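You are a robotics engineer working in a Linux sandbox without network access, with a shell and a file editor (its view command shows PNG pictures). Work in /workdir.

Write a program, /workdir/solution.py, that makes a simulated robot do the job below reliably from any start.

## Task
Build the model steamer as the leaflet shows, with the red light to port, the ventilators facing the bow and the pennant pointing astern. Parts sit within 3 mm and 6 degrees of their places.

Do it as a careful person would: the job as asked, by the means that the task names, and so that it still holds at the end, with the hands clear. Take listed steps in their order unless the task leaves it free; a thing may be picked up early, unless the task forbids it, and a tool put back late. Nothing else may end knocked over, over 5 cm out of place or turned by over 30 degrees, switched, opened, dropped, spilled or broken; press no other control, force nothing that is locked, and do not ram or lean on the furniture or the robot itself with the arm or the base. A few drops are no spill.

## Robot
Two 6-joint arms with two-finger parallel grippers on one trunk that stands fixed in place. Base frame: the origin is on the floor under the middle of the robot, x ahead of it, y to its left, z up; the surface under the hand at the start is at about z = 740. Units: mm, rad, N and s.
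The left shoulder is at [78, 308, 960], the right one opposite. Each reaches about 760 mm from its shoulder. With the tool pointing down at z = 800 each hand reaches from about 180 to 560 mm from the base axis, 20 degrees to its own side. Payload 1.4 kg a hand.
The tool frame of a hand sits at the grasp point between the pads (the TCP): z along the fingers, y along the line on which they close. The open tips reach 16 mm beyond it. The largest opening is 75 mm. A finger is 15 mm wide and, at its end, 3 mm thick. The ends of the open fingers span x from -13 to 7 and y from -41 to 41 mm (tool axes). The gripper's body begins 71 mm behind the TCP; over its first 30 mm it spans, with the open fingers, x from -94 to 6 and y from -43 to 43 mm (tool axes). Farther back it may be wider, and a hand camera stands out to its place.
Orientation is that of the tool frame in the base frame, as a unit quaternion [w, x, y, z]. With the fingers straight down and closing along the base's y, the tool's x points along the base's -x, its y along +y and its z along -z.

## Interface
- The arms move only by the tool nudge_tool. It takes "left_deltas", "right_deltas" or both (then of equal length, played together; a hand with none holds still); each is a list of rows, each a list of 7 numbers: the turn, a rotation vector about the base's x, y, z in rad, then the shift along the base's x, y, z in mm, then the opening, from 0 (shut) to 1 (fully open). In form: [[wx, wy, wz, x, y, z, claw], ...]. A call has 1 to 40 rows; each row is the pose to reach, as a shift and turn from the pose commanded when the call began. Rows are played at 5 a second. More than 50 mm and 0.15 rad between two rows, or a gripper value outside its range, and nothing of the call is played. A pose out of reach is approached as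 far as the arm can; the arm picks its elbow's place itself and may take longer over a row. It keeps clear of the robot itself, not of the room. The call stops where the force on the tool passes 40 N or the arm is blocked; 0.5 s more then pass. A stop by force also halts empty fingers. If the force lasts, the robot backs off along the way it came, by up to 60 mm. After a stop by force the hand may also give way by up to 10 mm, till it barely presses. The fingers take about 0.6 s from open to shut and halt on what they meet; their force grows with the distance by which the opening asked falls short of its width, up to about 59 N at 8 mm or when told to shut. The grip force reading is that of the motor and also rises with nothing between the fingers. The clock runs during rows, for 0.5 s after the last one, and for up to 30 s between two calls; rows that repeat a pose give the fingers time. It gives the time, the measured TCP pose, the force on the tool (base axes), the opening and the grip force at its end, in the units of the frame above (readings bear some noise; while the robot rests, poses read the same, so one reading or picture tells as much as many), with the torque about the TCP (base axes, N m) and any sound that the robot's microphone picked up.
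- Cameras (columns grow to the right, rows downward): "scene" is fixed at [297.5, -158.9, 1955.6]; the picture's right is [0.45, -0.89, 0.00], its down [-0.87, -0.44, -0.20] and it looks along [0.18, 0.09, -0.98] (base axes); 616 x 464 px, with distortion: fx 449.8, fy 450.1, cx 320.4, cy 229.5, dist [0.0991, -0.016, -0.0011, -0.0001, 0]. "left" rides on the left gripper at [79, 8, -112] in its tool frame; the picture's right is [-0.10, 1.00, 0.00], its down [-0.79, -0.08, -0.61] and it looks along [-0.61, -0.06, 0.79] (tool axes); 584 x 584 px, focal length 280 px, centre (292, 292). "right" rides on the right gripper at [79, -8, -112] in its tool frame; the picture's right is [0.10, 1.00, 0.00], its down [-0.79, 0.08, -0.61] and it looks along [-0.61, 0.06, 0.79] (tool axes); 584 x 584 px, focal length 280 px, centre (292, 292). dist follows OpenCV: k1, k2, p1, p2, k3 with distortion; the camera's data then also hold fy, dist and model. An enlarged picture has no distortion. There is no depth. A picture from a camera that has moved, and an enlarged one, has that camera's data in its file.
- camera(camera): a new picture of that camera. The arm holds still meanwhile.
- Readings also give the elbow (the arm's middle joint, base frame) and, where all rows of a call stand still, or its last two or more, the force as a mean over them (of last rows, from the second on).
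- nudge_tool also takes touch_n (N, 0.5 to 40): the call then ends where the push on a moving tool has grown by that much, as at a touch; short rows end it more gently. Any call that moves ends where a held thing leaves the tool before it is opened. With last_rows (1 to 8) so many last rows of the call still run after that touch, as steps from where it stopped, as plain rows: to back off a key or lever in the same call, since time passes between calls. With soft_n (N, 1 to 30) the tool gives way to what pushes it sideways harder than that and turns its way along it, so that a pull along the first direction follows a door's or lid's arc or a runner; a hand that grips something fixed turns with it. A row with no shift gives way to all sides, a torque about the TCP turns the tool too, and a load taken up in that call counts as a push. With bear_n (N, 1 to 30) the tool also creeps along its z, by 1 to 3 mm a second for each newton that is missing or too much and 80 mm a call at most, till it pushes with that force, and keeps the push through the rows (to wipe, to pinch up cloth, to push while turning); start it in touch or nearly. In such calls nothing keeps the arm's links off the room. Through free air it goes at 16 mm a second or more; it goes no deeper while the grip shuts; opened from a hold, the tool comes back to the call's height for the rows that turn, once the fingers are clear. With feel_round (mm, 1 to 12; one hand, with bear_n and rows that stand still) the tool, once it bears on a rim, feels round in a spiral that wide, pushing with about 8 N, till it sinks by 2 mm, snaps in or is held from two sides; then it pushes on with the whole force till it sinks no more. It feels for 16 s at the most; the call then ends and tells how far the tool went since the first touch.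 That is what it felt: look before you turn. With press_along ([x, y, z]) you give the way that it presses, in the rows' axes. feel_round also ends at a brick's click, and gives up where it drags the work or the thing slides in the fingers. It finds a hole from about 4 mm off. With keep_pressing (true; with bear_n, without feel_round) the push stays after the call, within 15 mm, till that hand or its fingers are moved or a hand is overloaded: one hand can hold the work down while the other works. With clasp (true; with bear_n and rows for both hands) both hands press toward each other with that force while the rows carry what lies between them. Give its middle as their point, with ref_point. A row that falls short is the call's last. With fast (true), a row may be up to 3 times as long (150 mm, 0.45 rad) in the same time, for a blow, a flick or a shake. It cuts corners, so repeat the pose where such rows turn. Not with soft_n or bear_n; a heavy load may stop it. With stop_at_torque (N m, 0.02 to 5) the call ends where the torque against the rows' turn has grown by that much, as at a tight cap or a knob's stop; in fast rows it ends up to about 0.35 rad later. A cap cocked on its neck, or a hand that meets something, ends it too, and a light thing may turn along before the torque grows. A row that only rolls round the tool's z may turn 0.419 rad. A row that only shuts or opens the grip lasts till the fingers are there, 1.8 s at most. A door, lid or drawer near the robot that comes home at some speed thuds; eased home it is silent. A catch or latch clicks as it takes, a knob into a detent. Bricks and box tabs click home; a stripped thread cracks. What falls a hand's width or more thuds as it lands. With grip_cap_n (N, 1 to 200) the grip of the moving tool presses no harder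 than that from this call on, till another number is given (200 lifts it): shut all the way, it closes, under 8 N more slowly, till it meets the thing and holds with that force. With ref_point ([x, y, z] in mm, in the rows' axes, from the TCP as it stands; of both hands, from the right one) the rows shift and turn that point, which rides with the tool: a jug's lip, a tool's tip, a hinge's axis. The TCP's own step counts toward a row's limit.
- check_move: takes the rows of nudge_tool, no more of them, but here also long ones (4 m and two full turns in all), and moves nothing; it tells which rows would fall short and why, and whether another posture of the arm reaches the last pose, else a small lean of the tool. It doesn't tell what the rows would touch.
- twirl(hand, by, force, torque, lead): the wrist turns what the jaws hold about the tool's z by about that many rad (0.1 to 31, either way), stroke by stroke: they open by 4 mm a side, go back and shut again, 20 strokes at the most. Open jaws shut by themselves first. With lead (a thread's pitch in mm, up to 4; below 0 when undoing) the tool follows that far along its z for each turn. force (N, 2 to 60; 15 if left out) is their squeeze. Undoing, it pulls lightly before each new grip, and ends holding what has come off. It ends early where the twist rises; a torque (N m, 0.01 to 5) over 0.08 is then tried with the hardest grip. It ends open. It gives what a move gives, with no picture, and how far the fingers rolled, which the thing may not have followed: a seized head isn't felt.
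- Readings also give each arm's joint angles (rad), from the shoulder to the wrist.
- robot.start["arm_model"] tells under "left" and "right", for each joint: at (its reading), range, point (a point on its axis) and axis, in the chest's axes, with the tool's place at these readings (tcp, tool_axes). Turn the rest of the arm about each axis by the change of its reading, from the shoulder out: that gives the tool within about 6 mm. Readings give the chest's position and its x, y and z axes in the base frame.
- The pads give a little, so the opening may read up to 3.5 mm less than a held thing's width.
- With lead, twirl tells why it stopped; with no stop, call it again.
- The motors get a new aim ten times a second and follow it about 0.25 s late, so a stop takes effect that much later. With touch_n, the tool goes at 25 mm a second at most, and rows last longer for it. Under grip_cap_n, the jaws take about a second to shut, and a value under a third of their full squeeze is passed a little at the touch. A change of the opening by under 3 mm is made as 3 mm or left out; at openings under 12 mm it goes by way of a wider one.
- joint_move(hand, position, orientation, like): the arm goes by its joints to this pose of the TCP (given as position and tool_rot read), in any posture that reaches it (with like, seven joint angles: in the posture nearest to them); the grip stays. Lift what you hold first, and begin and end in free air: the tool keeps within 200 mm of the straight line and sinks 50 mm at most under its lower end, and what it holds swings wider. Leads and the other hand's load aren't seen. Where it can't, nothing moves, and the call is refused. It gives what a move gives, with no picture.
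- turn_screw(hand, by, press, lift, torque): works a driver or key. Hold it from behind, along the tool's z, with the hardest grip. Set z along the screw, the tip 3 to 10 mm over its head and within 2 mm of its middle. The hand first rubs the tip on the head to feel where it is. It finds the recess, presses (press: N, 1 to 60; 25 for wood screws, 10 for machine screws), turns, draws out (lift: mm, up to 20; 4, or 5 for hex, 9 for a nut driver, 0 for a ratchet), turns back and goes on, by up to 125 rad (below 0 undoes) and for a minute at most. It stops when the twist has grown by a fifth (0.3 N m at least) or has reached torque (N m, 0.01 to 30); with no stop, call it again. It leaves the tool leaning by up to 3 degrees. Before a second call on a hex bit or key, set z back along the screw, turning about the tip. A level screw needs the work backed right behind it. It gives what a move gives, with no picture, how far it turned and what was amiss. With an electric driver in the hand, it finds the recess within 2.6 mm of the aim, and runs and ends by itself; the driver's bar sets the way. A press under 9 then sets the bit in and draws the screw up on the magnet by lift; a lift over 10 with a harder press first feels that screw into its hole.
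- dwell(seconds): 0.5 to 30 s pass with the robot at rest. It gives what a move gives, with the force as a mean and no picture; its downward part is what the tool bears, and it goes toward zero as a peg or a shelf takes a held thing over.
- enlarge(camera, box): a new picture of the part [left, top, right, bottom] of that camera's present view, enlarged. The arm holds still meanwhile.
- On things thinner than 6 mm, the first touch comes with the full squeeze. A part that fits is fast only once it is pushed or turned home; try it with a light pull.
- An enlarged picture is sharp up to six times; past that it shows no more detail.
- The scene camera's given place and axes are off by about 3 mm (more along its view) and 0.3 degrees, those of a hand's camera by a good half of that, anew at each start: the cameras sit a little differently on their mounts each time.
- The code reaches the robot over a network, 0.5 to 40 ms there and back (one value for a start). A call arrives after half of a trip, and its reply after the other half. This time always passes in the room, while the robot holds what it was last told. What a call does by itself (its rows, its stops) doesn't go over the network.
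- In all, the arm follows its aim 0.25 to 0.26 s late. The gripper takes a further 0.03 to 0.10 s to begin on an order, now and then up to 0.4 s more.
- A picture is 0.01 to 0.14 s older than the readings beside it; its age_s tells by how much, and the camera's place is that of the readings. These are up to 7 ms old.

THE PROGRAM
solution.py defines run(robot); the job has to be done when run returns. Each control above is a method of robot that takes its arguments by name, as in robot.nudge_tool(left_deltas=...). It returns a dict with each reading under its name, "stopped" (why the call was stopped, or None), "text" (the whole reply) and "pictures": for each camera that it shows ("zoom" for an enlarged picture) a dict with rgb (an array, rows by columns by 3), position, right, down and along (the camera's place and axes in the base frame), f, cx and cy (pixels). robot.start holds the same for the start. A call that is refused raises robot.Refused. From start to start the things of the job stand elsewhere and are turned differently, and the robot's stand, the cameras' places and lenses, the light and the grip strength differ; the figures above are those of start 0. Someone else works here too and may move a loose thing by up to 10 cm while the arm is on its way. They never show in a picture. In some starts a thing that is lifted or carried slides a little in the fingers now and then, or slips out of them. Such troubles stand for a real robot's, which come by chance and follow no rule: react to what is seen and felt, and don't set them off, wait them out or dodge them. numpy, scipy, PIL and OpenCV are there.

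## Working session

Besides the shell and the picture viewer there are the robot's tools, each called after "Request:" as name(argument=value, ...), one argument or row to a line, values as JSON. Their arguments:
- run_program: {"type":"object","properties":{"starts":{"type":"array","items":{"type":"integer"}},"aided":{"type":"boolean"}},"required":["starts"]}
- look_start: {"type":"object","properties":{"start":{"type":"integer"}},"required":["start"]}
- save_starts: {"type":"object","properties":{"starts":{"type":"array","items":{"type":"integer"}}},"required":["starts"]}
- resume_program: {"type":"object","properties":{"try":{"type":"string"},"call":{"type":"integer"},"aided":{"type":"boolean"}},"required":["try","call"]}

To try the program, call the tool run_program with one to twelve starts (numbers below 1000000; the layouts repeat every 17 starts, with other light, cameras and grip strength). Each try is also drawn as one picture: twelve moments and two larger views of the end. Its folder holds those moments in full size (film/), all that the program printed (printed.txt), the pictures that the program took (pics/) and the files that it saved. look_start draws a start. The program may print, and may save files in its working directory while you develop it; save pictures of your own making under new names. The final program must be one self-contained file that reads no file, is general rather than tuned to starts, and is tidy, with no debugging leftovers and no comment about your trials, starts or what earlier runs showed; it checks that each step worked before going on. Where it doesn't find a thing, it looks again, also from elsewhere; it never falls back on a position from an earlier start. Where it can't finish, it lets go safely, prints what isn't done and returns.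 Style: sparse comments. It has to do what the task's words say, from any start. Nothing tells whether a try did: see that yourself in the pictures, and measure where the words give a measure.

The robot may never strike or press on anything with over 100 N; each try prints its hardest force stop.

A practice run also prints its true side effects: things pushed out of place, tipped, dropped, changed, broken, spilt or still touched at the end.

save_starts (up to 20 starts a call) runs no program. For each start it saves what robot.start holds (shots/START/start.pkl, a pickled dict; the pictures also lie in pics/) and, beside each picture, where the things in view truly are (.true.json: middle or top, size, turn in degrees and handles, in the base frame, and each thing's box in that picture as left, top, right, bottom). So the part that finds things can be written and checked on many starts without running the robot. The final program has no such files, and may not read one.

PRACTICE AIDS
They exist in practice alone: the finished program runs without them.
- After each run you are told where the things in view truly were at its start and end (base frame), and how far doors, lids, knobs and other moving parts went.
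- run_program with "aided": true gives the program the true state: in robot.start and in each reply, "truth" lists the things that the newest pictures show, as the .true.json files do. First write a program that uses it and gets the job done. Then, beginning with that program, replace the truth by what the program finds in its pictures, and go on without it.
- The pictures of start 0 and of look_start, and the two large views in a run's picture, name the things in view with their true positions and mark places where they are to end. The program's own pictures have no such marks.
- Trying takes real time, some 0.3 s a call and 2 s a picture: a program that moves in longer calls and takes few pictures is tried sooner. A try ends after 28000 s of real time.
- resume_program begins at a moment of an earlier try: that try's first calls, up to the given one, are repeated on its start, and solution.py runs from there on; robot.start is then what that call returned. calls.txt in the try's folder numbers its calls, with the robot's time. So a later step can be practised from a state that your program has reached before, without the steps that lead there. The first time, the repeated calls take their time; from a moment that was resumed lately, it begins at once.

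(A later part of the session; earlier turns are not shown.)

```bash
cd /workdir && cat src/d_see.py src/e_arm.py
```

```text
# ---------------------------------------------------------------- fitting shapes to pictures


def camera_pose(data):
    u, _, v = np.linalg.svd(np.array([data['right'], data['down'], data['along']], float).T)
    return pose(data['position'], u @ v)


class Picture:
    """One picture; T is where its camera is believed to be."""

    def __init__(self, data):
        self.T = camera_pose(data)
        self.f, self.c = float(data['f']), np.array([data['cx'], data['cy']], float) - 0.5
        rgb = np.ascontiguousarray(data['rgb'][..., :3])
        if np.any(data.get('dist', 0)):
            K = np.array([[self.f, 0, self.c[0]], [0, data.get('fy', self.f), self.c[1]], [0, 0, 1]])
            plain = K.copy()
            plain[1, 1] = self.f
            rgb = cv2.undistort(rgb, K, np.array(data['dist'], float), None, plain)
        self.rgb = cv2.GaussianBlur(rgb.astype(np.float32), (0, 0), 0.7)
        self.size = np.array(rgb.shape[1::-1])
        self.maps, self.blurs, self.hand = {}, {1: self.rgb}, []

    def blurred(self, stride):
        if stride not in self.blurs:
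            self.blurs[stride] = cv2.GaussianBlur(self.rgb, (0, 0), 0.7 * stride)
        return self.blurs[stride]

    def fingers(self):
        """The hand that rides with the camera, as bodies."""
        return [(shape, self.T @ T, margin) for shape, T, margin in self.hand]

    def project(self, P):
        Q = (np.asarray(P, float) - self.T[:3, 3]) @ self.T[:3, :3]
        depth = np.maximum(Q[..., 2:], 1e-3)
        return Q[..., :2] / depth * self.f + self.c, depth[..., 0]

    def inside(self, uv, border=3):
        return ((uv >= border) & (uv <= self.size - 1 - border)).all(-1)

    def rays(self, uv):
        uv = np.asarray(uv, float)
        return np.concatenate([(uv - self.c) / self.f, np.ones(uv.shape[:-1] + (1,))], -1) @ self.T[:3, :3].T

    def on_level(self, uv, z):
        d = self.rays(uv)
        return self.T[:3, 3] + d * (z - self.T[2, 3]) / np.minimum(d[..., 2:], -1e-6)

    def sample(self, uv, image=None):
        uv = np.asarray(uv, np.float32)
        flat = uv.reshape(len(uv), -1, 2)
        image = self.rgb if image is None else image
        out = cv2.remap(image, flat[..., 0], flat[..., 1], cv2.INTER_LINEAR, borderMode=cv2.BORDER_REPLICATE)
        return out.reshape(uv.shape[:-1] + image.shape[2:])


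def unhidden(eye, P, bodies):
    """Bodies are (shape, pose, margin)."""
    seen = np.ones(len(P), bool)
    for shape, T, margin in bodies:
        i = np.flatnonzero(seen)
        if len(i):
            back = inv(T)
            seen[i] = ~shape.hides(apply(back, eye), apply(back, P[i]), margin)
    return seen


def outline(pic, shape, T, blockers=(), spacing=3.0, most=500):
    """The shape's edge samples that show in a picture: index, point, pixel, normal in the picture, depth."""
    eye = pic.T[:3, 3]
    sight = apply(inv(T), eye) - shape.edge
    reach = norm(sight, axis=1)
    a, b = (sight * shape.n1).sum(1) / reach, (sight * shape.n2).sum(1) / reach
    i = np.flatnonzero(((a > 0) != (b > 0)) | (shape.crease & (np.minimum(a, b) > 0.1)))
    P = apply(T, shape.edge[i])
    uv, depth = pic.project(P)
    run = pic.project(P + 0.1 * shape.along[i] @ T[:3, :3].T)[0] - uv
    scale = norm(run, axis=1) + 1e-9
    keep = pic.inside(uv) & (depth > 30)
    wanted = scale * 10 * shape.length[i] / spacing
    wanted *= min(1.0, most / max(np.minimum(wanted, 1)[keep].sum(), 1))
    keep = np.flatnonzero(keep & (i / len(shape.edge) < wanted))
    keep = keep[unhidden(eye, P[keep], [(shape, T, 0.0), *pic.fingers(), *blockers])]
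    normal = run[keep][:, ::-1] * (1, -1) / scale[keep, None]
    return i[keep], P[keep], uv[keep], normal, depth[keep]


def find_edges(pic, uv, normal, reach, stride):
    """How far along each normal the likeliest edge lies, and how clear it is (0 to 1)."""
    r = int(math.ceil(reach)) + 2
    steps = np.arange(-r, r + 1.0)
    normal, side = normal * stride, normal[:, ::-1] * (stride, -stride)
    grid = (uv[:, None, None] + steps[:, None, None] * normal[:, None, None]
            + np.array([-1.5, 0, 1.5])[:, None] * side[:, None, None])
    line = pic.sample(grid, pic.blurred(stride)).mean(2)
    level = (line[:, 2:] + line[:, :-2]).mean(2) / 2
    slope = norm(line[:, 2:] - line[:, :-2], axis=2) / np.sqrt(level + 30)
    left, mid, right = slope[:, :-2], slope[:, 1:-1], slope[:, 2:]
    clear = np.clip((mid - 0.35) / 1.3, 0, 1) * ((mid >= left) & (mid > right))
    k = (clear * mid ** 0.3 * np.exp(-0.5 * (steps[2:-2] / (0.6 * reach)) ** 2)).argmax(1)
    n = np.arange(len(uv))
    left, mid, right = left[n, k], mid[n, k], right[n, k]
    between = np.clip(0.5 * (left - right) / np.minimum(left - 2 * mid + right, -1e-6), -1, 1)
    return (steps[2:-2][k] + between) * stride, clear[n, k]


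def edge_gradient(pic, uv, normal, depth):
    """Pixels along the normal for each mm that a point moves."""
    g = np.c_[normal * pic.f, -(normal * (uv - pic.c)).sum(1)] / depth[:, None]
    return g @ pic.T[:3, :3].T


class Fit:
    def __init__(self, move, info, support, count):
        self.move, self.info, self.support, self.count = move, info, support, count


def align(pics, bodies, pivot, prior, blockers=(), reach=3.0, start=None, most=400, finest=0.0):
    """The common motion about a pivot that lays the bodies' (shape, pose) edges on those of the pictures.

    Edges are sought within reach (mm) at first, then ever closer.
    """
    x = np.zeros(6) if start is None else np.array(start, float)
    info, support, count = np.zeros((6, 6)), 0.0, 0
    scales = [pic.f / norm(pivot - pic.T[:3, 3]) for pic in pics]
    finest = max(finest, 2 / max(scales), 0.3)
    reach = max(reach, finest)
    for reach in [*np.geomspace(reach, finest, 1 + math.ceil(math.log(reach / finest, 1.6))), finest]:
        move = twist(x, pivot)
        moved = [(shape, move @ T, 0.0) for shape, T in bodies]
        rows = []
        for pic, scale in zip(pics, scales):
            stride = 2 ** max(0, math.ceil(math.log2(reach * scale / 9)))
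            pixels = max(2.0, reach * scale / stride)
            for k, (shape, T, _) in enumerate(moved):
                _, P, uv, normal, depth = outline(pic, shape, T, [*moved[:k], *moved[k + 1:], *blockers], most=most)
                if len(P):
                    off, clear = find_edges(pic, uv, normal, pixels, stride)
                    g = edge_gradient(pic, uv, normal, depth)
                    noise = np.hypot((0.15 + 0.12 * pixels) * stride, 0.06 * pic.f / depth)
                    rows.append(np.c_[np.cross(P - pivot - x[3:], g), g, off, clear, noise])
        if not rows:
            return Fit(move, info, 0.0, 0)
        rows = np.vstack(rows)
        J, off, clear, noise = rows[:, :6], rows[:, 6], rows[:, 7], rows[:, 8]
        step = np.zeros(6)
        for width in (4.0, 3.0, 2.0, 1.5, 1.5):
            w = 0.25 * clear / noise ** 2 / (1 + ((off - J @ step) / (width * noise)) ** 2) ** 2
            info = J.T @ (J * w[:, None])
            step = np.linalg.solve(info + prior, J.T @ (w * off) - prior @ x)
        x = np.r_[rotvec(rotmat(step[:3]) @ rotmat(x[:3])), x[3:] + step[3:]]
        support = float((clear * np.exp(-0.5 * ((off - J @ step) / (1.5 * noise)) ** 2)).mean())
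        count = len(off)
    return Fit(twist(x, pivot), info, support, count)


def spread(turn, shift, R=np.eye(3)):
    """The weight of a belief with these deviations (degrees, mm) along the axes R."""
    W = np.zeros((6, 6))
    W[:3, :3] = R @ np.diag(1 / (np.broadcast_to(turn, 3) * DEG) ** 2) @ R.T
    W[3:, 3:] = R @ np.diag(1 / np.broadcast_to(shift, 3).astype(float) ** 2) @ R.T
    return W


def edge_maps(pic, slack):
    """For eight directions of the normal: how much of such an edge lies within slack pixels."""
    if slack not in pic.maps:
        gx, gy = (cv2.Sobel(pic.rgb, cv2.CV_32F, *d, scale=0.25) for d in ((1, 0), (0, 1)))
        xx, yy, xy = (gx * gx).sum(2), (gy * gy).sum(2), (gx * gy).sum(2)
        clear = np.clip((np.sqrt((xx + yy) / (pic.rgb.mean(2) + 30)) - 0.5) / 1.8, 0, 1)
        angle = np.arctan2(2 * xy, xx - yy)
        disc = cv2.getStructuringElement(cv2.MORPH_ELLIPSE, (slack | 1, slack | 1))
        maps = []
        for k in range(8):
            m = clear * np.clip((np.cos(angle - k * math.pi / 4) - 0.55) / 0.35, 0, 1)
            m = cv2.GaussianBlur(cv2.dilate(m, disc), (0, 0), 0.4 * slack)
            maps.append(m - 0.6 * cv2.blur(m, (10 * slack + 1,) * 2))
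        pic.maps[slack] = np.array(maps)
    return pic.maps[slack]


def direction_bins(normal):
    return np.round(np.arctan2(normal[:, 1], normal[:, 0]) / (math.pi / 8)).astype(int) % 8


def best_turns(pic, bodies, pivot, blockers, span, keep=4):
    """Turns of the bodies about a pivot, within span degrees, that match the picture best."""
    found = [outline(pic, s, T, [*[(*b, 0.0) for b in bodies if b[1] is not T], *blockers], 6.0, 200) for s, T in bodies]
    P, bins = np.vstack([f[1] for f in found]), direction_bins(np.vstack([f[3] for f in found]))
    if len(P) < 20:
        return [np.zeros(3)]
    steps = np.linspace(-span, span, 15) * DEG
    turns = np.array(list(itertools.product(steps, repeat=3)))
    maps = edge_maps(pic, 5)
    scores = []
    for some in np.array_split(turns, 15):
        uv = pic.project((P - pivot) @ Rotation.from_rotvec(some).as_matrix().transpose(0, 2, 1) + pivot)[0]
        u, v = np.clip(uv + 0.5, 0, pic.size - 1).astype(int).transpose(2, 0, 1)
        scores.append((maps[bins, v, u] * pic.inside(uv)).sum(1))
    best = []
    for i in np.argsort(-np.concatenate(scores))[:300]:
        if len(best) < keep and all(norm(turns[i] - t) > 2.5 * DEG for t in best):
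            best.append(turns[i])
    return best


# ---------------------------------------------------------------- the arms

LOWEST = np.array([-140, -80, 27, -86, -86, -116]) * DEG
HIGHEST = np.array([140, 112, 154, 86, 86, 116]) * DEG
FRICTION = np.array([0.22, 0.85, 0.45, 0.42, 0.44, 0.33]) * DEG
SCATTER = np.array([0.13, 0.2, 0.25, 0.17, 0.13, 0.1]) * DEG
BACKLASH = 0.125 * DEG
STIFFNESS = np.array([80, 80, 80, 10, 10, 10]) * 1000.0
WRIST_TO_TCP = np.array([44.0, 0.0, 166.35])
FOREARM, CRANK = math.hypot(60, 245), math.atan2(60, 245)
OPEN = 75.0


def chain(q):
    """The tool's pose, and a point and the axis of each joint, seen from the arm's foot."""
    A = rz(q[0])
    shoulder = 20 * A[:, 0]
    elbow = shoulder + A @ ry(q[1]) @ (0, 0, 264)
    wrist = elbow + A @ ry(q[1] + q[2]) @ (-60, 0, 245)
    link = A @ ry(q[1] + q[2] + q[3])
    knuckle = wrist + 74 * link[:, 2]
    R = link @ rx(q[4]) @ rz(q[5])
    return (pose(knuckle + R @ WRIST_TO_TCP, R), np.array([np.zeros(3), shoulder, elbow, wrist, knuckle, knuckle]),
            np.array([UP, A[:, 1], A[:, 1], A[:, 1], link[:, 0], R[:, 2]]))


def unchain(T):
    """Joint angles for an array of tool poses; nan where the arm is too short."""
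    R = T[..., :3, :3]
    w = T[..., :3, 3] - R @ WRIST_TO_TCP
    swing = np.arctan2(w[..., 1], w[..., 0])
    c, s = np.cos(swing)[..., None], np.sin(swing)[..., None]
    out, across = c * R[..., 0, :] + s * R[..., 1, :], c * R[..., 1, :] - s * R[..., 0, :]
    pitch = np.arctan2(out[..., 2], R[..., 2, 2]) % (2 * math.pi)
    x, z = np.hypot(w[..., 0], w[..., 1]) - 20 - 74 * np.sin(pitch), w[..., 2] - 74 * np.cos(pitch)
    with np.errstate(invalid='ignore'):
        bend = np.arccos((x * x + z * z - 264 ** 2 - FOREARM ** 2) / (2 * 264 * FOREARM))
    lift = np.arctan2(x, z) - np.arctan2(FOREARM * np.sin(bend), 264 + FOREARM * np.cos(bend))
    return np.stack([swing, lift, bend + CRANK, pitch - lift - bend - CRANK,
                     -np.arcsin(np.clip(across[..., 2], -1, 1)), np.arctan2(across[..., 0], across[..., 1])], -1)


def leeway(q):
    """Degrees to the nearest joint limit."""
    return np.nan_to_num(np.minimum(q - LOWEST, HIGHEST - q).min(-1) / DEG, nan=-99.0)


def weight_torques(q):
    upper, fore, hand = np.sin(q[..., 1]), np.sin(q[..., 1] + q[..., 2] - CRANK), np.sin(q[..., 1:4].sum(-1))
    return np.stack([8.2 * upper + 4.7 * fore + 1.5 * hand, 4.7 * fore + 1.5 * hand, 1.5 * hand], -1)


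def tool(p, yaw=0.0, tilt=0.0):
    return pose(p, rz(yaw) @ ry(math.pi - tilt))


class Trouble(Exception):
    """A step went wrong; the job looks again and goes on from what it sees."""


class Arm:
    """One arm. It learns from its pictures how far the real hand is from where the motors say."""

    FOOT, JOINTS, SAG, MOUNT, PLAY, SLACK = (slice(a, b) for a, b in ((0, 6), (6, 12), (12, 15), (15, 21), (21, 27), (27, 30)))
    DOUBT = np.r_[[0.6 * DEG] * 3, 10, 10, 8, np.array([1, 1, 1.2, 3.5, 3, 3.5]) * DEG, np.array([0.03, 0.07, 0.25]) * DEG,
                  [0.2 * DEG] * 3, [1.7] * 3, np.array([0.13, 0.06, 0.06, 0.1, 0.13, 0.1]) * DEG, [0.35] * 3]

    def __init__(self, robot, hand, gripper):
        self.robot, self.hand, self.gripper, self.side = robot, hand, gripper, 1.0 if hand == 'left' else -1.0
        self.foot = pose((60, 300 * self.side, 960))
        self.error, self.cov = np.zeros(30), np.diag(self.DOUBT ** 2)
        self.error[self.SAG] = np.array([0.05, 0.1, 0.65]) * DEG
        self.q, self.lost = None, 0.0
        self.read(robot.start)
        first = robot.start['pictures'][hand]
        self.mount = inv(self.foot @ chain(self.q)[0]) @ camera_pose(first)
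        self.f, self.size = first['f'], len(first['rgb'])
        self.aim, self.claw, self.squeeze, self.fingers_found = self.q.copy(), 1.0, 200, False
        self.held, self.grip, self.first_grip, self.in_step = None, None, None, False

    def read(self, reply):
        j, s = reply[self.hand + '_joint angles'], -self.side
        q = np.array([s * j[0], j[1], j[3], j[4], s * (j[5] - math.pi / 2), s * j[6]])
        w, *xyz = reply[self.hand + '_tool_rot']
        told = pose(reply[self.hand + '_position'], Rotation.from_quat([*xyz, w]).as_matrix())
        self.width = float(reply[self.hand + '_grip_width'])
        T, points, axes = chain(q)
        J, W = np.c_[axes, np.cross(axes, T[:3, 3] - points)].T, spread(0.05, 0.08)
        q = q + np.linalg.solve(J.T @ W @ J + np.eye(6) / (0.04 * DEG) ** 2, J.T @ W @ gap(self.foot @ T, told))
        if self.q is not None:
            moved = np.abs(q - self.q)
            self.lost = np.clip(self.lost - 0.9 * (q[0] - self.q[0]), -BACKLASH, BACKLASH)
            keep = np.ones(30)
            keep[self.PLAY] = np.exp(-moved / (1.0 * DEG) - moved.max() / (30 * DEG))
            keep[self.SLACK] = math.exp(-moved.max() / (10 * DEG))
            self.error *= keep
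            self.cov = self.cov * np.outer(keep, keep) + np.diag(self.DOUBT ** 2 * (1 - keep ** 2))
        self.q = q

    def bent(self, q):
        out = self.error[self.JOINTS] + self.error[self.PLAY] + 0 * q
        out[..., 0] += self.lost
        out[..., 1:4] += weight_torques(q) * self.error[self.SAG]
        return out

    def base(self):
        e = self.error
        return pose(self.foot[:3, 3] + e[3:6] + e[self.SLACK], rotmat(e[:3]))

    def pose(self, q=None):
        q = self.q if q is None else q
        return self.base() @ chain(q + self.bent(q))[0]

    def eye(self):
        e = self.error[self.MOUNT]
        return twist(e, self.mount[:3, 3]) @ self.mount

    def solve(self, T):
        q = unchain(inv(self.base()) @ T)
        return q - self.bent(q - self.error[self.JOINTS])

    def jacobian(self, point, q=None):
        q = self.q if q is None else q
        base = self.base()
        _, points, axes = chain(q + self.bent(q))
        axes = axes @ base[:3, :3].T
        return np.c_[axes, np.cross(axes, point - apply(base, points))].T

    def limb(self, q):
        """For each row of joint angles, points along the underside of the wrist and the forearm."""
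        q = q + self.bent(q)
        upper, fore, link = (np.stack([np.sin(a), np.cos(a)], -1) for a in (q[:, 1], q[:, 1:3].sum(1) - CRANK, q[:, 1:4].sum(1)))
        wrist = 264 * upper + FOREARM * fore + (20, 0)
        line = np.stack([wrist + 74 * link, wrist + 37 * link, *[wrist - k * fore for k in (0, 35, 70, 110)]], 1)
        c, s = np.cos(q[:, :1]), np.sin(q[:, :1])
        return apply(self.base(), np.concatenate([np.stack([c * line[..., 0] - s * y, s * line[..., 0] + c * y, line[..., 1] - 42], -1)
                                                  for y in (-22, 22)], 1))

    def sensitivity(self, point, with_arm=True):
        """How each unknown error turns the camera about a point and shifts it there."""
        T, J = self.pose(), self.jacobian(point)
        R, lens = T[:3, :3], apply(T, self.mount[:3, 3])
        H = np.zeros((6, 30))
        H[:3, 15:18], H[3:, 15:18], H[3:, 18:21] = R, np.cross(R.T, point - lens).T, R
        if with_arm:
            H[:3, :3], H[3:, :3] = np.eye(3), np.cross(np.eye(3), point - self.foot[:3, 3]).T
            H[3:, 3:6] = H[3:, self.SLACK] = np.eye(3)
            H[:, self.JOINTS] = H[:, self.PLAY] = J
            H[:, self.SAG] = J[:, 1:4] * weight_torques(self.q)
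        return H

    def learn(self, camera, pivot, info, with_arm=True):
        """Takes in where the camera was found, from evidence of that weight about the pivot."""
        H = self.sensitivity(pivot, with_arm)
        S, gain = H @ self.cov @ H.T, self.cov @ H.T
        before = self.pose()
        for _ in range(3):
            now = (self.pose() if with_arm else before) @ self.eye()
            self.error += gain @ np.linalg.solve(S, motion(camera @ inv(now), pivot))
        self.cov -= gain @ np.linalg.solve(info @ S + np.eye(6), info) @ gain.T
        self.cov = (self.cov + self.cov.T) / 2

    def camera(self):
        return self.pose() @ self.eye()

    def doubt(self, pivot, with_arm=True):
        H = self.sensitivity(pivot, with_arm)
        return H @ self.cov @ H.T

    def play(self, path, opening=None, **options):
        """Commands a row of joint angles after another."""
        if opening is not None:
            self.claw = min(1.0, max(0.0, opening / OPEN))
        for first in range(0, len(path), 40):
            some, origin = path[first:first + 40], chain(self.aim)[0]
            rows = [[*gap(origin, chain(q)[0]).tolist(), self.claw] for q in some]
            reply = self.robot.nudge_tool(**{self.hand + '_deltas': rows}, **options)
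            self.read(reply)
            self.aim = np.array(some[-1])
            if reply['stopped'] or np.abs(self.q - self.aim).max() > 10 * DEG:
                self.aim, self.in_step = self.q.copy(), False
                raise Trouble(f"the arm stopped short: {reply['stopped']}")
            if self.held and self.width < 2.5:
                raise Trouble('the part has left the fingers')

    def jump(self, q):
        """Goes to joint angles by an absolute order, which also tells what the arm is aiming at."""
        T = self.foot @ chain(q)[0]
        x, y, z, w = Rotation.from_matrix(T[:3, :3]).as_quat().tolist()
        s = -self.side
        like = [float(a) for a in (s * q[0], q[1], 0, q[2], q[3], s * q[4] + math.pi / 2, s * q[5])]
        self.read(self.robot.joint_move(hand=self.hand, position=T[:3, 3].tolist(), orientation=[w, x, y, z], like=like))
        self.aim, self.in_step = np.array(q), True

    def rows(self, via, step):
        """Splits a path in joint space into rows of about step mm."""
        path, last = [], via[0]
        for q in via[1:]:
            move = gap(chain(last)[0], chain(q)[0])
            n = int(max(norm(move[3:]) / step, norm(move[:3]) / (0.003 * step), np.abs(q - last).max() / (0.003 * step))) + 1
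            path += [last + (q - last) * (i + 1) / n for i in range(n)]
            last = q
        return path

    def leaning(self, via, step):
        """Rows through joint angles that lean into each joint's friction on the way."""
        path = np.array([self.q, *self.rows([self.q, *via], step)])
        lean = FRICTION * np.clip(np.diff(path, axis=0) / (0.04 * DEG), -1, 1)
        return [self.q + lean[0], *(path[1:] + lean)]

    def follow(self, via, step=35.0, opening=None):
        ahead = self.leaning(via, step)
        self.play(self.rows([self.aim, *ahead, ahead[-1], via[-1]], 47.0), opening)

    def glide(self, T, step=8.0):
        """Moves the tool along a straight line, as far as it reaches."""
        start = self.pose()
        move = gap(start, T)
        n = int(norm(move[3:]) / 10) + 1
        via = self.solve(np.array([twist(move * (i + 1) / n, start[:3, 3]) @ start for i in range(n)]))
        via = list(itertools.takewhile(lambda q: leeway(q) > min(-4, leeway(self.q) - 1), via))
        if via:
            self.follow(via, step)

    def lowered(self, depth):
        """The joint angles that lower the tool by the shoulder alone; friction holds the other joints where they are."""
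        return self.q - np.eye(6)[1] * depth / self.jacobian(self.pose()[:3, 3])[5, 1]

    def press(self, q, point, force, stir):
        """Moves to joint angles, presses down there at a point while stirring sideways (both in N), and eases off."""
        ahead = self.leaning([q], 2.5)
        give = self.jacobian(point, q)[3:].T / STIFFNESS[:, None]
        loads = [-UP * force * k for k in (0, 0.4, 0.8)] + [rz(k * math.pi / 3) @ (stir, 0, -force) for k in range(7 if stir else 1)]
        self.play(self.rows([self.aim, *ahead, *[ahead[-1] + give @ load for load in loads], ahead[-1] + give @ loads[2], q], 47.0))

    def trim(self, offset, T, weight, tries):
        """Brings the frame at offset from the tool to the pose T, by as few joints as will do, until the weighted error is below one."""
        for _ in range(tries):
            now = self.pose() @ offset
            miss, J = weight @ gap(now, T), weight @ self.jacobian(now[:3, 3])
            if norm(miss) < 1:
                return
            options = []
            for count in range(1, 7):
                for joints in map(list, itertools.combinations(range(6), count)):
                    A, dq = J[:, joints], np.zeros(6)
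                    dq[joints] = np.linalg.solve(A.T @ A + np.eye(count) / (2 * DEG) ** 2, A.T @ miss)
                    scatter = norm(A, axis=0) * np.hypot(SCATTER[joints], 0.15 * dq[joints])
                    blocked = leeway(self.q + dq) < min(0, leeway(self.q))
                    options.append((norm(miss - J @ dq) ** 2 + norm(scatter) ** 2 + 1e3 * blocked, dq))
            dq = min(options, key=lambda option: option[0])[1]
            dq *= min(1, 3 * DEG / np.abs(dq).max())
            dq[0] += (self.lost + math.copysign(BACKLASH, dq[0])) * bool(dq[0])
            self.follow([self.q + dq], 8.0)

    def picture(self, data):
        return self.mount_picture(Picture(data))

    def mount_picture(self, pic):
        pic.T, pic.hand = self.camera(), self.gripper.bodies(inv(self.eye()), self.width, 1.2)
        return pic

    def shoot(self):
        return self.picture(self.robot.camera(camera=self.hand)['pictures'][self.hand])

    def enlarge(self, centre, half):
        half = min(max(half, self.size / 12), self.size / 2)
        centre = np.clip(centre, half, self.size - half)
        box = [int(round(v)) for v in (*(centre - half), *(centre + half))]
        return self.picture(self.robot.enlarge(camera=self.hand, box=box)['pictures']['zoom'])

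    def zoom(self, point, radius):
        x, y, depth = apply(inv(self.camera()), point)
        return self.enlarge(self.size / 2 + self.f * np.array([x, y]) / depth, self.f * radius / depth)
```

```bash
cd /workdir && cat src/f_hand.py src/g_site.py src/h_find.py
```

```text
# ---------------------------------------------------------------- the hand, free space and grasps


class Hand:
    """The gripper's shape in tool axes."""

    def __init__(self):
        rings = [[(x, y, z) for x in (front, back) for y in (0, thick)] for z, front, back, thick in
                 ((16, 6.2, -5.3, 2.8), (1.6, 7.2, -18, 4.7), (-13.4, 8.2, -27.3, 6.7), (-40, 11, -44, 14.4))]
        blade = [np.array(a + b) for a, b in zip(rings, rings[1:])]
        root = [(x, y, z) for x, z, thick in ((11, -57, 19.5), (-60, -57, 19.5), (-60, -31, 13)) for y in (0, thick)]
        solids = [*blade[:2], np.array(rings[2] + root), box(-92, -58, 0, 24, -60, -41)]
        self.fingers, self.blades = ([Shape([(s * (1, side, 1), 'dark') for s in some], step) for side in (1, -1)]
                                     for some, step in ((solids, 1.2), (blade, 0.5)))
        for shape in self.blades:
            shape.length[(np.abs(shape.along[:, 2]) < 0.05) & (shape.edge[:, 2] < 15)] = 0
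        palm = [(box(-94, 6, -43, 43, -101, -57), 'dark'), (rod(31, -200, -101, -44, 0, 12), 'dark')]
        self.palm = Shape(palm, 2.5)
        self.body = Shape([*palm, (box(70, 102, -24, 24, -138, -106), 'dark'), (box(-14, 72, -12, 12, -132, -116), 'dark')], 2.5)
        finger = np.vstack([self.fingers[0].points, self.fingers[0].edge, self.fingers[0].skin])
        low = finger[:, 2] > -8
        self.tip = thinned(finger[low], 3.0)
        self.finger = np.vstack([self.tip, thinned(finger[~low], 8.0)])
        self.rest = thinned(np.vstack([self.body.points, self.body.edge, self.body.skin]), 14.0)

    def points(self, width):
        finger = self.finger + (0, width / 2, 0)
        return np.vstack([finger, finger * (1, -1, 1), self.rest])

    def corners(self, width):
        finger = self.fingers[0].points + (0, width / 2, 0)
        return np.vstack([finger, finger * (1, -1, 1), self.body.points])

    def from_trunk(self, Ts):
        """How far the hand, at each pose, stays ahead of the space that the robot keeps free around itself."""
        return (Ts[:, 0, :3] @ self.body.points.T).min(1) + Ts[:, 0, 3] - 150 + np.maximum(np.abs(Ts[:, 1, 3]) - 420, 0)

    def bodies(self, T, width, margin=0.0):
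        fingers = [(f, T @ pose((0, s * width / 2, 0)), margin) for f, s in zip(self.fingers, (1, -1))]
        return [*fingers, (self.palm, T, margin)]

    @staticmethod
    def pad_depth(x, z):
        """How far inside the outline of a finger a point lies."""
        return np.minimum(np.minimum(7.2 - x - 0.07 * z, 16 - z),
                          np.minimum(0.75 * (x + 5.3) - 0.66 * (z - 16), 0.85 * (x + 18) - 0.53 * (z - 1.6)))


class Room:
    """The heights of all that stands on the table, also swollen by several margins."""

    CELL, CORNER, SIZE = 1.5, np.array([60.0, -800.0]), (720, 1066)
    SWELL = (0, 1, 2, 3, 5, 8, 13)

    def __init__(self, bodies, seated=None):
        """Whatever a seated (shape, pose) slides over is left out."""
        heights = np.full(self.SIZE, MAT_TOP - MAT_THICK, np.float32)
        for shape, T in bodies:
            for points, planes in zip(shape.solids, shape.planes):
                self.add(heights, apply(T, points), planes @ inv(T))
        if seated:
            shape, T = seated
            covered = np.zeros(self.SIZE, np.float32)
            self.add(covered, apply(T, shape.solids[0]), shape.planes[0] @ inv(T))
            heights[covered > 0] = np.minimum(heights[covered > 0], T[2, 3])
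        self.heights, self.levels = heights, []
        for more in np.diff((0, *self.SWELL)):
            y, x = np.mgrid[-more:more + 1, -more:more + 1]
            heights = cv2.dilate(heights, (np.hypot(x, y) < more + 0.5).astype(np.uint8))
            self.levels.append(heights.ravel())

    def add(self, heights, points, planes):
        low = np.clip((points[:, :2].min(0) - self.CORNER) / self.CELL - 1, 0, self.SIZE).astype(int)
        high = np.clip((points[:, :2].max(0) - self.CORNER) / self.CELL + 2, 0, self.SIZE).astype(int)
        x, y = (self.CORNER[k] + self.CELL * np.arange(low[k], high[k]) for k in (0, 1))
        top, bottom = np.full((len(x), len(y)), points[:, 2].max()), -np.inf
        for a, b, c, d in planes:
            z = (0.4 * math.hypot(a, b) - d - a * x[:, None] - b * y) / (c if abs(c) > 1e-4 else 1e-4)
            top, bottom = (np.minimum(top, z), bottom) if c > -1e-4 else (top, np.maximum(bottom, z))
        patch = heights[low[0]:high[0], low[1]:high[1]]
        patch[:] = np.maximum(patch, np.where(top >= bottom, top, 0))

    def cells(self, P):
        i = np.clip((P[..., 0] - self.CORNER[0]) / self.CELL + 0.5, 0, self.SIZE[0] - 1).astype(np.int32)
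        j = np.clip((P[..., 1] - self.CORNER[1]) / self.CELL + 0.5, 0, self.SIZE[1] - 1).astype(np.int32)
        return i * self.SIZE[1] + j

    def hit(self, eye, ray, above):
        """Where a ray first comes within a height of what stands below it."""
        P = eye + np.outer(np.arange(40, 900, 1.5), unit(ray))
        below = P[:, 2] < self.heights.ravel()[self.cells(P)] + above
        return P[below.argmax() if below.any() else -1]

    def above(self, P):
        """For each set of points, their least height above whatever stands near them."""
        return (P[..., 2] - self.levels[-1][self.cells(P)]).min(-1)

    def clearance(self, Ts, points, steep=1.0):
        """The free margin around points carried at each pose, up to 19.5 mm; room beneath counts steep times."""
        out = np.empty(len(Ts))
        points = points.astype(np.float32)
        for first in range(0, len(Ts), 200):
            T = Ts[first:first + 200].astype(np.float32)
            P = points @ T[:, :3, :3].transpose(0, 2, 1) + T[:, None, :3, 3]
            cells = self.cells(P)
            out[first:first + 200] = np.max([np.minimum(max(n * self.CELL, 0.5), steep * (P[..., 2] - level[cells]).min(1))
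                                             for n, level in zip(self.SWELL, self.levels)], 0)
        return out


class Grasps:
    """Ways to pinch a part: the tool's poses in the part's axes, the widths, and a cost for flimsiness."""

    def __init__(self, found):
        self.T, self.width, self.cost = (np.array(column) for column in zip(*found))

    def only(self, chosen):
        return Grasps(zip(self.T[chosen], self.width[chosen], self.cost[chosen]))


def judge_pinch(P, mass_centre, hand, most_skew):
    """The middle, the width and the cost of pinching points P, given in tool axes; None if that is unsound."""
    depth = hand.pad_depth(P[:, 0], P[:, 2])
    inner, near = P[depth > 0.3], P[depth > -2.2]
    if len(inner) < 10:
        return None
    low, high = inner[:, 1].min(), inner[:, 1].max()
    middle, width = (low + high) / 2, high - low
    beyond = max(low - near[:, 1].min(), near[:, 1].max() - high)
    if beyond > 1.8 or width < 4:
        return None
    one, other = inner[inner[:, 1] < low + 0.5][:, ::2], inner[inner[:, 1] > high - 0.5][:, ::2]
    skew = norm(np.maximum(np.maximum(one.min(0) - other.max(0), other.min(0) - one.max(0)), 0)) / width
    behind = P[P[:, 2] < -36][::3] - (0, middle, 0)
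    if skew > most_skew or len(behind) and hand.body.distance(behind, 6.0).min() < 6:
        return None
    patch = norm(one.std(0)) + norm(other.std(0))
    contact = (one.mean(0) + other.mean(0)) / 2
    overhang, margin = norm(contact - mass_centre[::2]), hand.pad_depth(*contact)
    return middle, width, (6 * skew + (3 + overhang / 8) / (1 + patch) + 4 * max(0, 1 - margin / 4.5) + beyond
                           + max(0, width - 60) / 6)


def pinches(kind, hand, turns, anchors, most_skew, up):
    """For each turn of the hand (with its cost): the soundest pinch, and sound ones that keep the hand far off."""
    pad_spots = np.array([(0.5, 0, 12), (-4, 0, 10), (0, 0, 8), (-9, 0, 4), (-1.5, 0, 3), (-4, 0, -2), (2.8, 0, 12), (3, 0, 6)])
    surface = thinned(np.vstack([kind.shape.edge, kind.shape.skin]), max(0.8, kind.shape.radius / 45))
    found = []
    for R, extra in turns:
        turned, sound = surface @ R, []
        for anchor in anchors @ R:
            close = turned[(norm((turned - anchor)[:, ::2], axis=1) < 45) | (turned[:, 2] < anchor[2] - 30)]
            for origin in anchor - pad_spots:
                grasp = judge_pinch(close - origin, kind.mass_centre @ R - origin, hand, most_skew)
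                if grasp and grasp[1] < kind.widest:
                    sound.append((pose(R @ (origin + (0, grasp[0], 0)), R), grasp[1], grasp[2] + extra))
        likings = [(0, 0, 0), 0.15 * up, 0.8 * up, 3 * up, -0.3 * R[:, 2], -0.5 * up * np.sign(R[:, 2] @ up)] if sound else []
        found += [sound[i] for i in {np.argmin([cost - T[:3, 3] @ liking for T, _, cost in sound]) for liking in likings}]
    return found


def find_grasps(kind, hand):
    """Pinches across the part's sides."""
    pitches = [*range(-168, -100, 12), *range(-96, 97, 6), *range(108, 181, 12)]
    turns = [(rz(turn * DEG) @ rx(lean * DEG) @ ry(math.pi - pitch * DEG), abs(lean) / 4 + (lean / 14) ** 2)
             for turn, lean, pitch in itertools.product(kind.pinch_turns, kind.leans, pitches) if not lean or -40 < pitch < 80]
    return pinches(kind, hand, turns, kind.pinch_at, 0.3, UP)


def rough_grasps(kind, hand, T):
    """Level pinches from all sides of a part that has fallen over; it may turn as the fingers shut."""
    turns = [(T[:3, :3].T @ tool((0, 0, 0), yaw * DEG, pitch * DEG)[:3, :3], 4.0)
             for yaw in range(0, 360, 10) for pitch in range(-24, 55, 12)]
    return pinches(kind, hand, turns, np.array([kind.mass_centre, kind.shape.centre + 1.2 * T[2, :3]]), 0.75, T[2, :3])


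# ---------------------------------------------------------------- what stands on the table, and moving among it


class Part:
    def __init__(self, name, kind, T):
        self.name, self.kind, self.shape, self.T = name, kind, kind.shape, T
        self.step, self.refused = None, False

    def middle(self):
        return apply(self.T, self.shape.centre)


class Site:
    """The ship, the parts and the two arms."""

    def __init__(self, robot):
        self.robot, self.hand, self.kinds = robot, Hand(), make_kinds()
        self.slipway, self.belly, self.easel = Shape(slipway(), 1.2), Shape(belly(), 8), Shape(easel(), 20)
        self.unknown = Shape([(box(-600, 600, -300, 300, 0, 85), 'dark'), (box(200, 380, -270, -210, 0, 160), 'dark')], 50)
        self.ship_parts = Shape(trim(), 8)
        self.arms = [Arm(robot, hand, self.hand) for hand in ('left', 'right')]
        self.ship, self.parts, self.surveyed = None, [], False
        self.scene, self.surveys, self.mislaid, self.pinches = None, 0, [], {}
        self.failed, self.stopovers = {name: [] for name in self.kinds}, dict.fromkeys(self.kinds, 0)
        watch(self)  #D

    def other(self, arm):
        return self.arms[1 - self.arms.index(arm)]

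    def grasps(self, part):
        """The ways to pinch a part; those like ones that have failed cost more."""
        if part.name not in self.pinches:
            self.pinches[part.name] = find_grasps(part.kind, self.hand)
        rough = rough_grasps(part.kind, self.hand, part.T) if part.T[2, 2] < 0.98 and part in self.lying() else []
        grasps = Grasps(self.pinches[part.name] + rough)
        for T in self.failed[part.name]:
            unlike = norm(grasps.T[:, None, :3, :3] - part.kind.same[:, :3, :3] @ T[:3, :3], axis=(2, 3)).min(1)
            grasps.cost += 4 * np.exp(-(unlike / 0.3) ** 2)
        return grasps

    def carrier(self, step):
        """The shape and the pose of what a step's part sits on."""
        name = LEAFLET[step][1]
        if name is None:
            return self.slipway, self.ship
        return next(((p.shape, p.T) for p in self.parts if p.name == name and p.step is not None), None)

    def seat(self, step):
        _, _, offset, turn, _ = LEAFLET[step]
        return self.carrier(step)[1] @ pose(offset, rz(turn * DEG))

    def fixtures(self):
        return [(self.slipway, self.ship), *[(p.shape, p.T) for p in self.parts if p.step is not None]]

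    def lying(self, but=None):
        held = [arm.held for arm in self.arms]
        return [p for p in self.parts if p is not but and p not in held]

    def room(self, but=None, surveyed=False, step=None):
        if self.ship is None:
            return Room([])
        fast = [self.slipway, self.easel] + [self.unknown] * (not (self.surveyed or surveyed))
        return Room([*[(shape, self.ship) for shape in fast], *[(p.shape, p.T) for p in self.lying(but)]],
                    None if step is None else (but.shape, self.seat(step)))

    def blockers(self, arm, but=(), fixtures=True):
        """All that may hide something from a camera."""
        bodies = [(p.shape, p.T, 0.5) for p in self.lying() if p not in but and (fixtures or p.step is None)]
        bodies += [(self.belly, self.ship, 0.0)] + [(self.slipway, self.ship, -0.3)] * fixtures
        if arm and arm.held and arm.held not in but:
            bodies.append((arm.held.shape, arm.pose() @ arm.grip, 1.0))
        return bodies

    def carried(self, arm, width):
        points = self.hand.points(width)
        if arm.held:
            points = np.vstack([points, apply(arm.grip, thinned(arm.held.shape.edge, 6.0))])
        return points

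    def travel(self, arm, goal, room, opening=None):
        """Moves an arm to joint angles by the shortest of several ways that keeps clear of everything."""
        if np.isnan(goal).any():
            raise Trouble('out of reach')
        if not arm.in_step or np.abs(arm.q - arm.aim).max() > 2.5 * DEG:
            arm.jump(np.clip(arm.q, LOWEST, HIGHEST))
        points = self.carried(arm, arm.width if opening is None else max(opening, arm.width))
        start, best = arm.q, None
        raises = np.array([(0, 0), (7, 0), (14, 0), (24, 0), (36, 0), (24, 20), (40, 25), (55, 25)]) * DEG
        ups = [np.array([0, -back, fold, 0, 0, 0]) for back, fold in raises]
        ways = [[start, *np.clip([start + a, goal + b], LOWEST, HIGHEST), goal] for a in ups for b in ups]
        ends = room.clearance(np.array([arm.pose(start), arm.pose(goal)]), points)
        for way in sorted(ways, key=lambda way: norm(np.diff(way, axis=0), axis=1).sum()):
            qs = np.array([start, *arm.rows(way, 12.0)])
            Ts = np.array([arm.pose(q) for q in qs])
            gone = np.r_[0, np.cumsum(norm(np.diff(Ts[:, :3, 3], axis=0), axis=1))]
            wanted = np.minimum(19, np.minimum(ends[0] - 1.6 + 0.2 * gone, ends[1] - 1.6 + 0.2 * (gone[-1] - gone)))
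            ahead, under = self.hand.from_trunk(Ts), room.above(arm.limb(qs))
            lack = max((wanted - room.clearance(Ts, points)).max(),
                       *[(min(0, a[0], a[-1]) - a.min()) / 4 for a in (ahead, under)])
            if best is None or lack < best[0] - 0.5:
                best = lack, way
            if lack <= 0:
                break
        if best[0] > 10:
            raise Trouble('no free way')
        note('  travel lack', round(best[0], 1)) if best[0] > 2 else 0  #D
        arm.follow(best[1][1:], opening=opening)

    def park(self, arm, room=None):
        q = unchain(inv(arm.foot) @ tool((180, 560 * arm.side, 1040), 62 * DEG * arm.side, 15 * DEG))
        if np.abs(arm.q - q).max() > 5 * DEG:
            self.travel(arm, q, room or self.room())

    def viewpoint(self, arm, target, distance, room, tilt=15, turn=0):
        """Joint angles that show the target from about that far, with the tool tilted and turned about so."""
        radial = math.atan2(*(target - arm.foot[:3, 3])[1::-1])
        sight = unit(np.array([-0.2, 0, 1]))
        options = np.array(list(itertools.product((0.7, 0.85, 1, 1.2, 1.4), range(-30, 61, 10), range(-80, 81, 20))))
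        Ts = np.array([tool(target, radial + b * DEG, a * DEG) @ pose(-arm.mount[:3, 3] - sight * distance * k)
                       for k, a, b in options])
        qs = arm.solve(Ts)
        cost = 6 * np.abs(options[:, 0] - 1) + np.abs(options[:, 1] - tilt) / 15 + np.abs(options[:, 2] - turn) / 30
        good = np.flatnonzero((leeway(qs) > 3) & (np.hypot(*(Ts[:, :2, 3] - arm.foot[:2, 3]).T) > 150) & (Ts[:, 0, 3] > 190))
        good = good[room.clearance(Ts[good], self.carried(arm, OPEN)) > 19]
        if not len(good):
            raise Trouble('no place to look from')
        return qs[good[cost[good].argmin()]]


# ---------------------------------------------------------------- finding the ship and the parts


def level(T, z):
    return pose((*T[:2, 3], z), rz(yaw_of(T)))


def find_ship(site, pics):
    """The ship's pose from the green board in pictures of the scene camera, and that camera's true pose."""
    x, y = np.mgrid[100:1100:3.0, -800:800:3.0]
    green = np.zeros(x.shape, np.uint8)
    for pic in pics:
        uv = pic.project(np.dstack([x, y, np.full_like(x, MAT_TOP)]))[0]
        r, g, b = (pic.sample(uv) * pic.inside(uv)[..., None]).transpose(2, 0, 1)
        green |= cv2.morphologyEx(((g > 1.17 * r + 2) & (g > 1.03 * b)).astype(np.uint8), cv2.MORPH_OPEN, np.ones((4, 4)))
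    size = (round((MAT[1] - MAT[0]) / 3), round((MAT[3] - MAT[2]) / 3))
    guesses = []
    for angle in range(0, 180, 2):
        turn = cv2.getRotationMatrix2D((x.shape[1] / 2, x.shape[0] / 2), angle, 1) + [[0, 0, 50], [0, 0, 150]]
        turned = cv2.warpAffine(green.astype(np.float32), turn, (x.shape[1] + 100, x.shape[0] + 300))
        score = sum(cv2.boxFilter(turned, -1, (size[0] + k, size[1] + k), normalize=False) for k in (-6, -3, 0))
        _, most, _, at = cv2.minMaxLoc(score)
        column, row = cv2.invertAffineTransform(turn) @ (*at, 1)
        guesses.append((most, pose((100 + 3 * row, -800 + 3 * column, MAT_TOP), rz((90 - angle) * DEG))))
    middle = max(guesses, key=lambda guess: guess[0])[1]
    fits = []
    for turn, shift in itertools.product((0, math.pi), (0, -15, 15)):
        T = middle @ pose(R=rz(turn)) @ pose((shift, -(MAT[2] + MAT[3]) / 2, 0))
        fit = align(pics, [(site.slipway, T)], T[:3, 3], spread((0.3, 0.3, 3), (15, 15, 5)), [(site.belly, T, 0.0)], 20)
        fits.append((fit.support, fit.move @ T))
    support, seen = max(fits, key=lambda fit: fit[0])
    ship = level(seen, MAT_TOP)
    return ship, ship @ inv(seen) @ pics[0].T, support


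def view_centre(site, pic):
    """The point of the ship or the table that the middle of a picture shows."""
    ray, eye = unit(pic.rays(pic.size * (0.5, 0.35))), pic.T[:3, 3]
    return eye + ray * np.clip((eye[2] - MAT_TOP - 40) / max(-ray[2], 0.1), 100, 500)


def sight(site, arm, pics, bodies, pivot, own, blockers, reach=3.0, start=None):
    """Fits bodies, themselves doubtful by own, to an arm's pictures."""
    return align(pics, bodies, pivot, np.linalg.inv(arm.doubt(pivot) + own), blockers, reach, start)


def accept(arm, pics, fit, pivot, own):
    """Shares out a fitted motion between the arm's belief and the bodies; gives the bodies' share."""
    doubt, before = arm.doubt(pivot), arm.camera()
    share = doubt @ np.linalg.solve(doubt + own, motion(fit.move, pivot))
    arm.learn(inv(twist(share, pivot)) @ before, pivot, np.linalg.solve(np.eye(6) + fit.info @ own, fit.info))
    for pic in pics:
        arm.mount_picture(pic)
    return arm.camera() @ inv(before) @ fit.move


def vague(turn, shift, R=np.eye(3)):
    return np.linalg.inv(spread(turn, shift, R))


def orient(site, arm, pics):
    """Tells the arm where it is from the ship in its pictures, the widest first."""
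    pivot, own = view_centre(site, pics[0]), vague(0.05, 0.15)
    bodies, blockers = site.fixtures(), site.blockers(arm, fixtures=False)
    unsure = math.sqrt(np.trace(arm.doubt(pivot)[:3, :3])) / DEG
    starts, pixel = [None], norm(pivot - pics[0].T[:3, 3]) / pics[0].f
    if unsure > 1.2:
        wrist = apply(arm.pose(), -WRIST_TO_TCP)
        starts += [motion(twist(np.r_[w, 0, 0, 0], wrist), pivot) for w in best_turns(pics[0], bodies, wrist, blockers, min(12, 2.5 * unsure))]
    fits = [sight(site, arm, pics[:1], bodies, pivot, own, blockers, 12 * pixel, start) for start in starts]
    fit = max(fits, key=lambda fit: fit.support * fit.count ** 0.25)
    if len(pics) > 1:
        fit = sight(site, arm, pics, bodies, pivot, own, blockers, 3 * pixel, motion(fit.move, pivot))
    x = motion(fit.move, pivot)
    surprise = x @ np.linalg.solve(arm.doubt(pivot) + own, x)
    good = fit.count > 40 and fit.support > (0.35 if surprise < 25 else 0.55)
    mark('orient', support=fit.support, count=fit.count, surprise=surprise, x=x, good=good)  #D
    note('  orient', round(fit.support, 2), fit.count, round(surprise), good) if surprise > 25 or not good and fit.count > 40 else 0  #D
    if good:
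        accept(arm, pics, fit, pivot, own)
    return good


def find_fingers(site, arm, pics):
    """Tells the arm how its camera sits, from the open fingers in its pictures."""
    T = arm.pose()
    bodies = [(blade, T @ pose((-0.9, side * (arm.width / 2 + 0.2), -0.6))) for blade, side in zip(site.hand.blades, (1, -1))]
    prior = np.linalg.inv(arm.doubt(T[:3, 3], False))
    for pic in pics:
        pic.hand = []
    fit = align(pics[:1], bodies, T[:3, 3], prior, reach=4.5)
    fit = align(pics, bodies, T[:3, 3], prior, reach=1.2, start=motion(fit.move, T[:3, 3]))
    if fit.support > 0.3:
        info = np.linalg.solve(np.eye(6) + fit.info @ vague(0.4, 0.3), fit.info)
        arm.learn(inv(fit.move) @ pics[0].T, T[:3, 3], info, False)
    for pic in pics:
        arm.mount_picture(pic)
    note('fingers', arm.hand, round(fit.support, 2), arm.error[arm.MOUNT][3:])  #D
    return fit.support > 0.3
```

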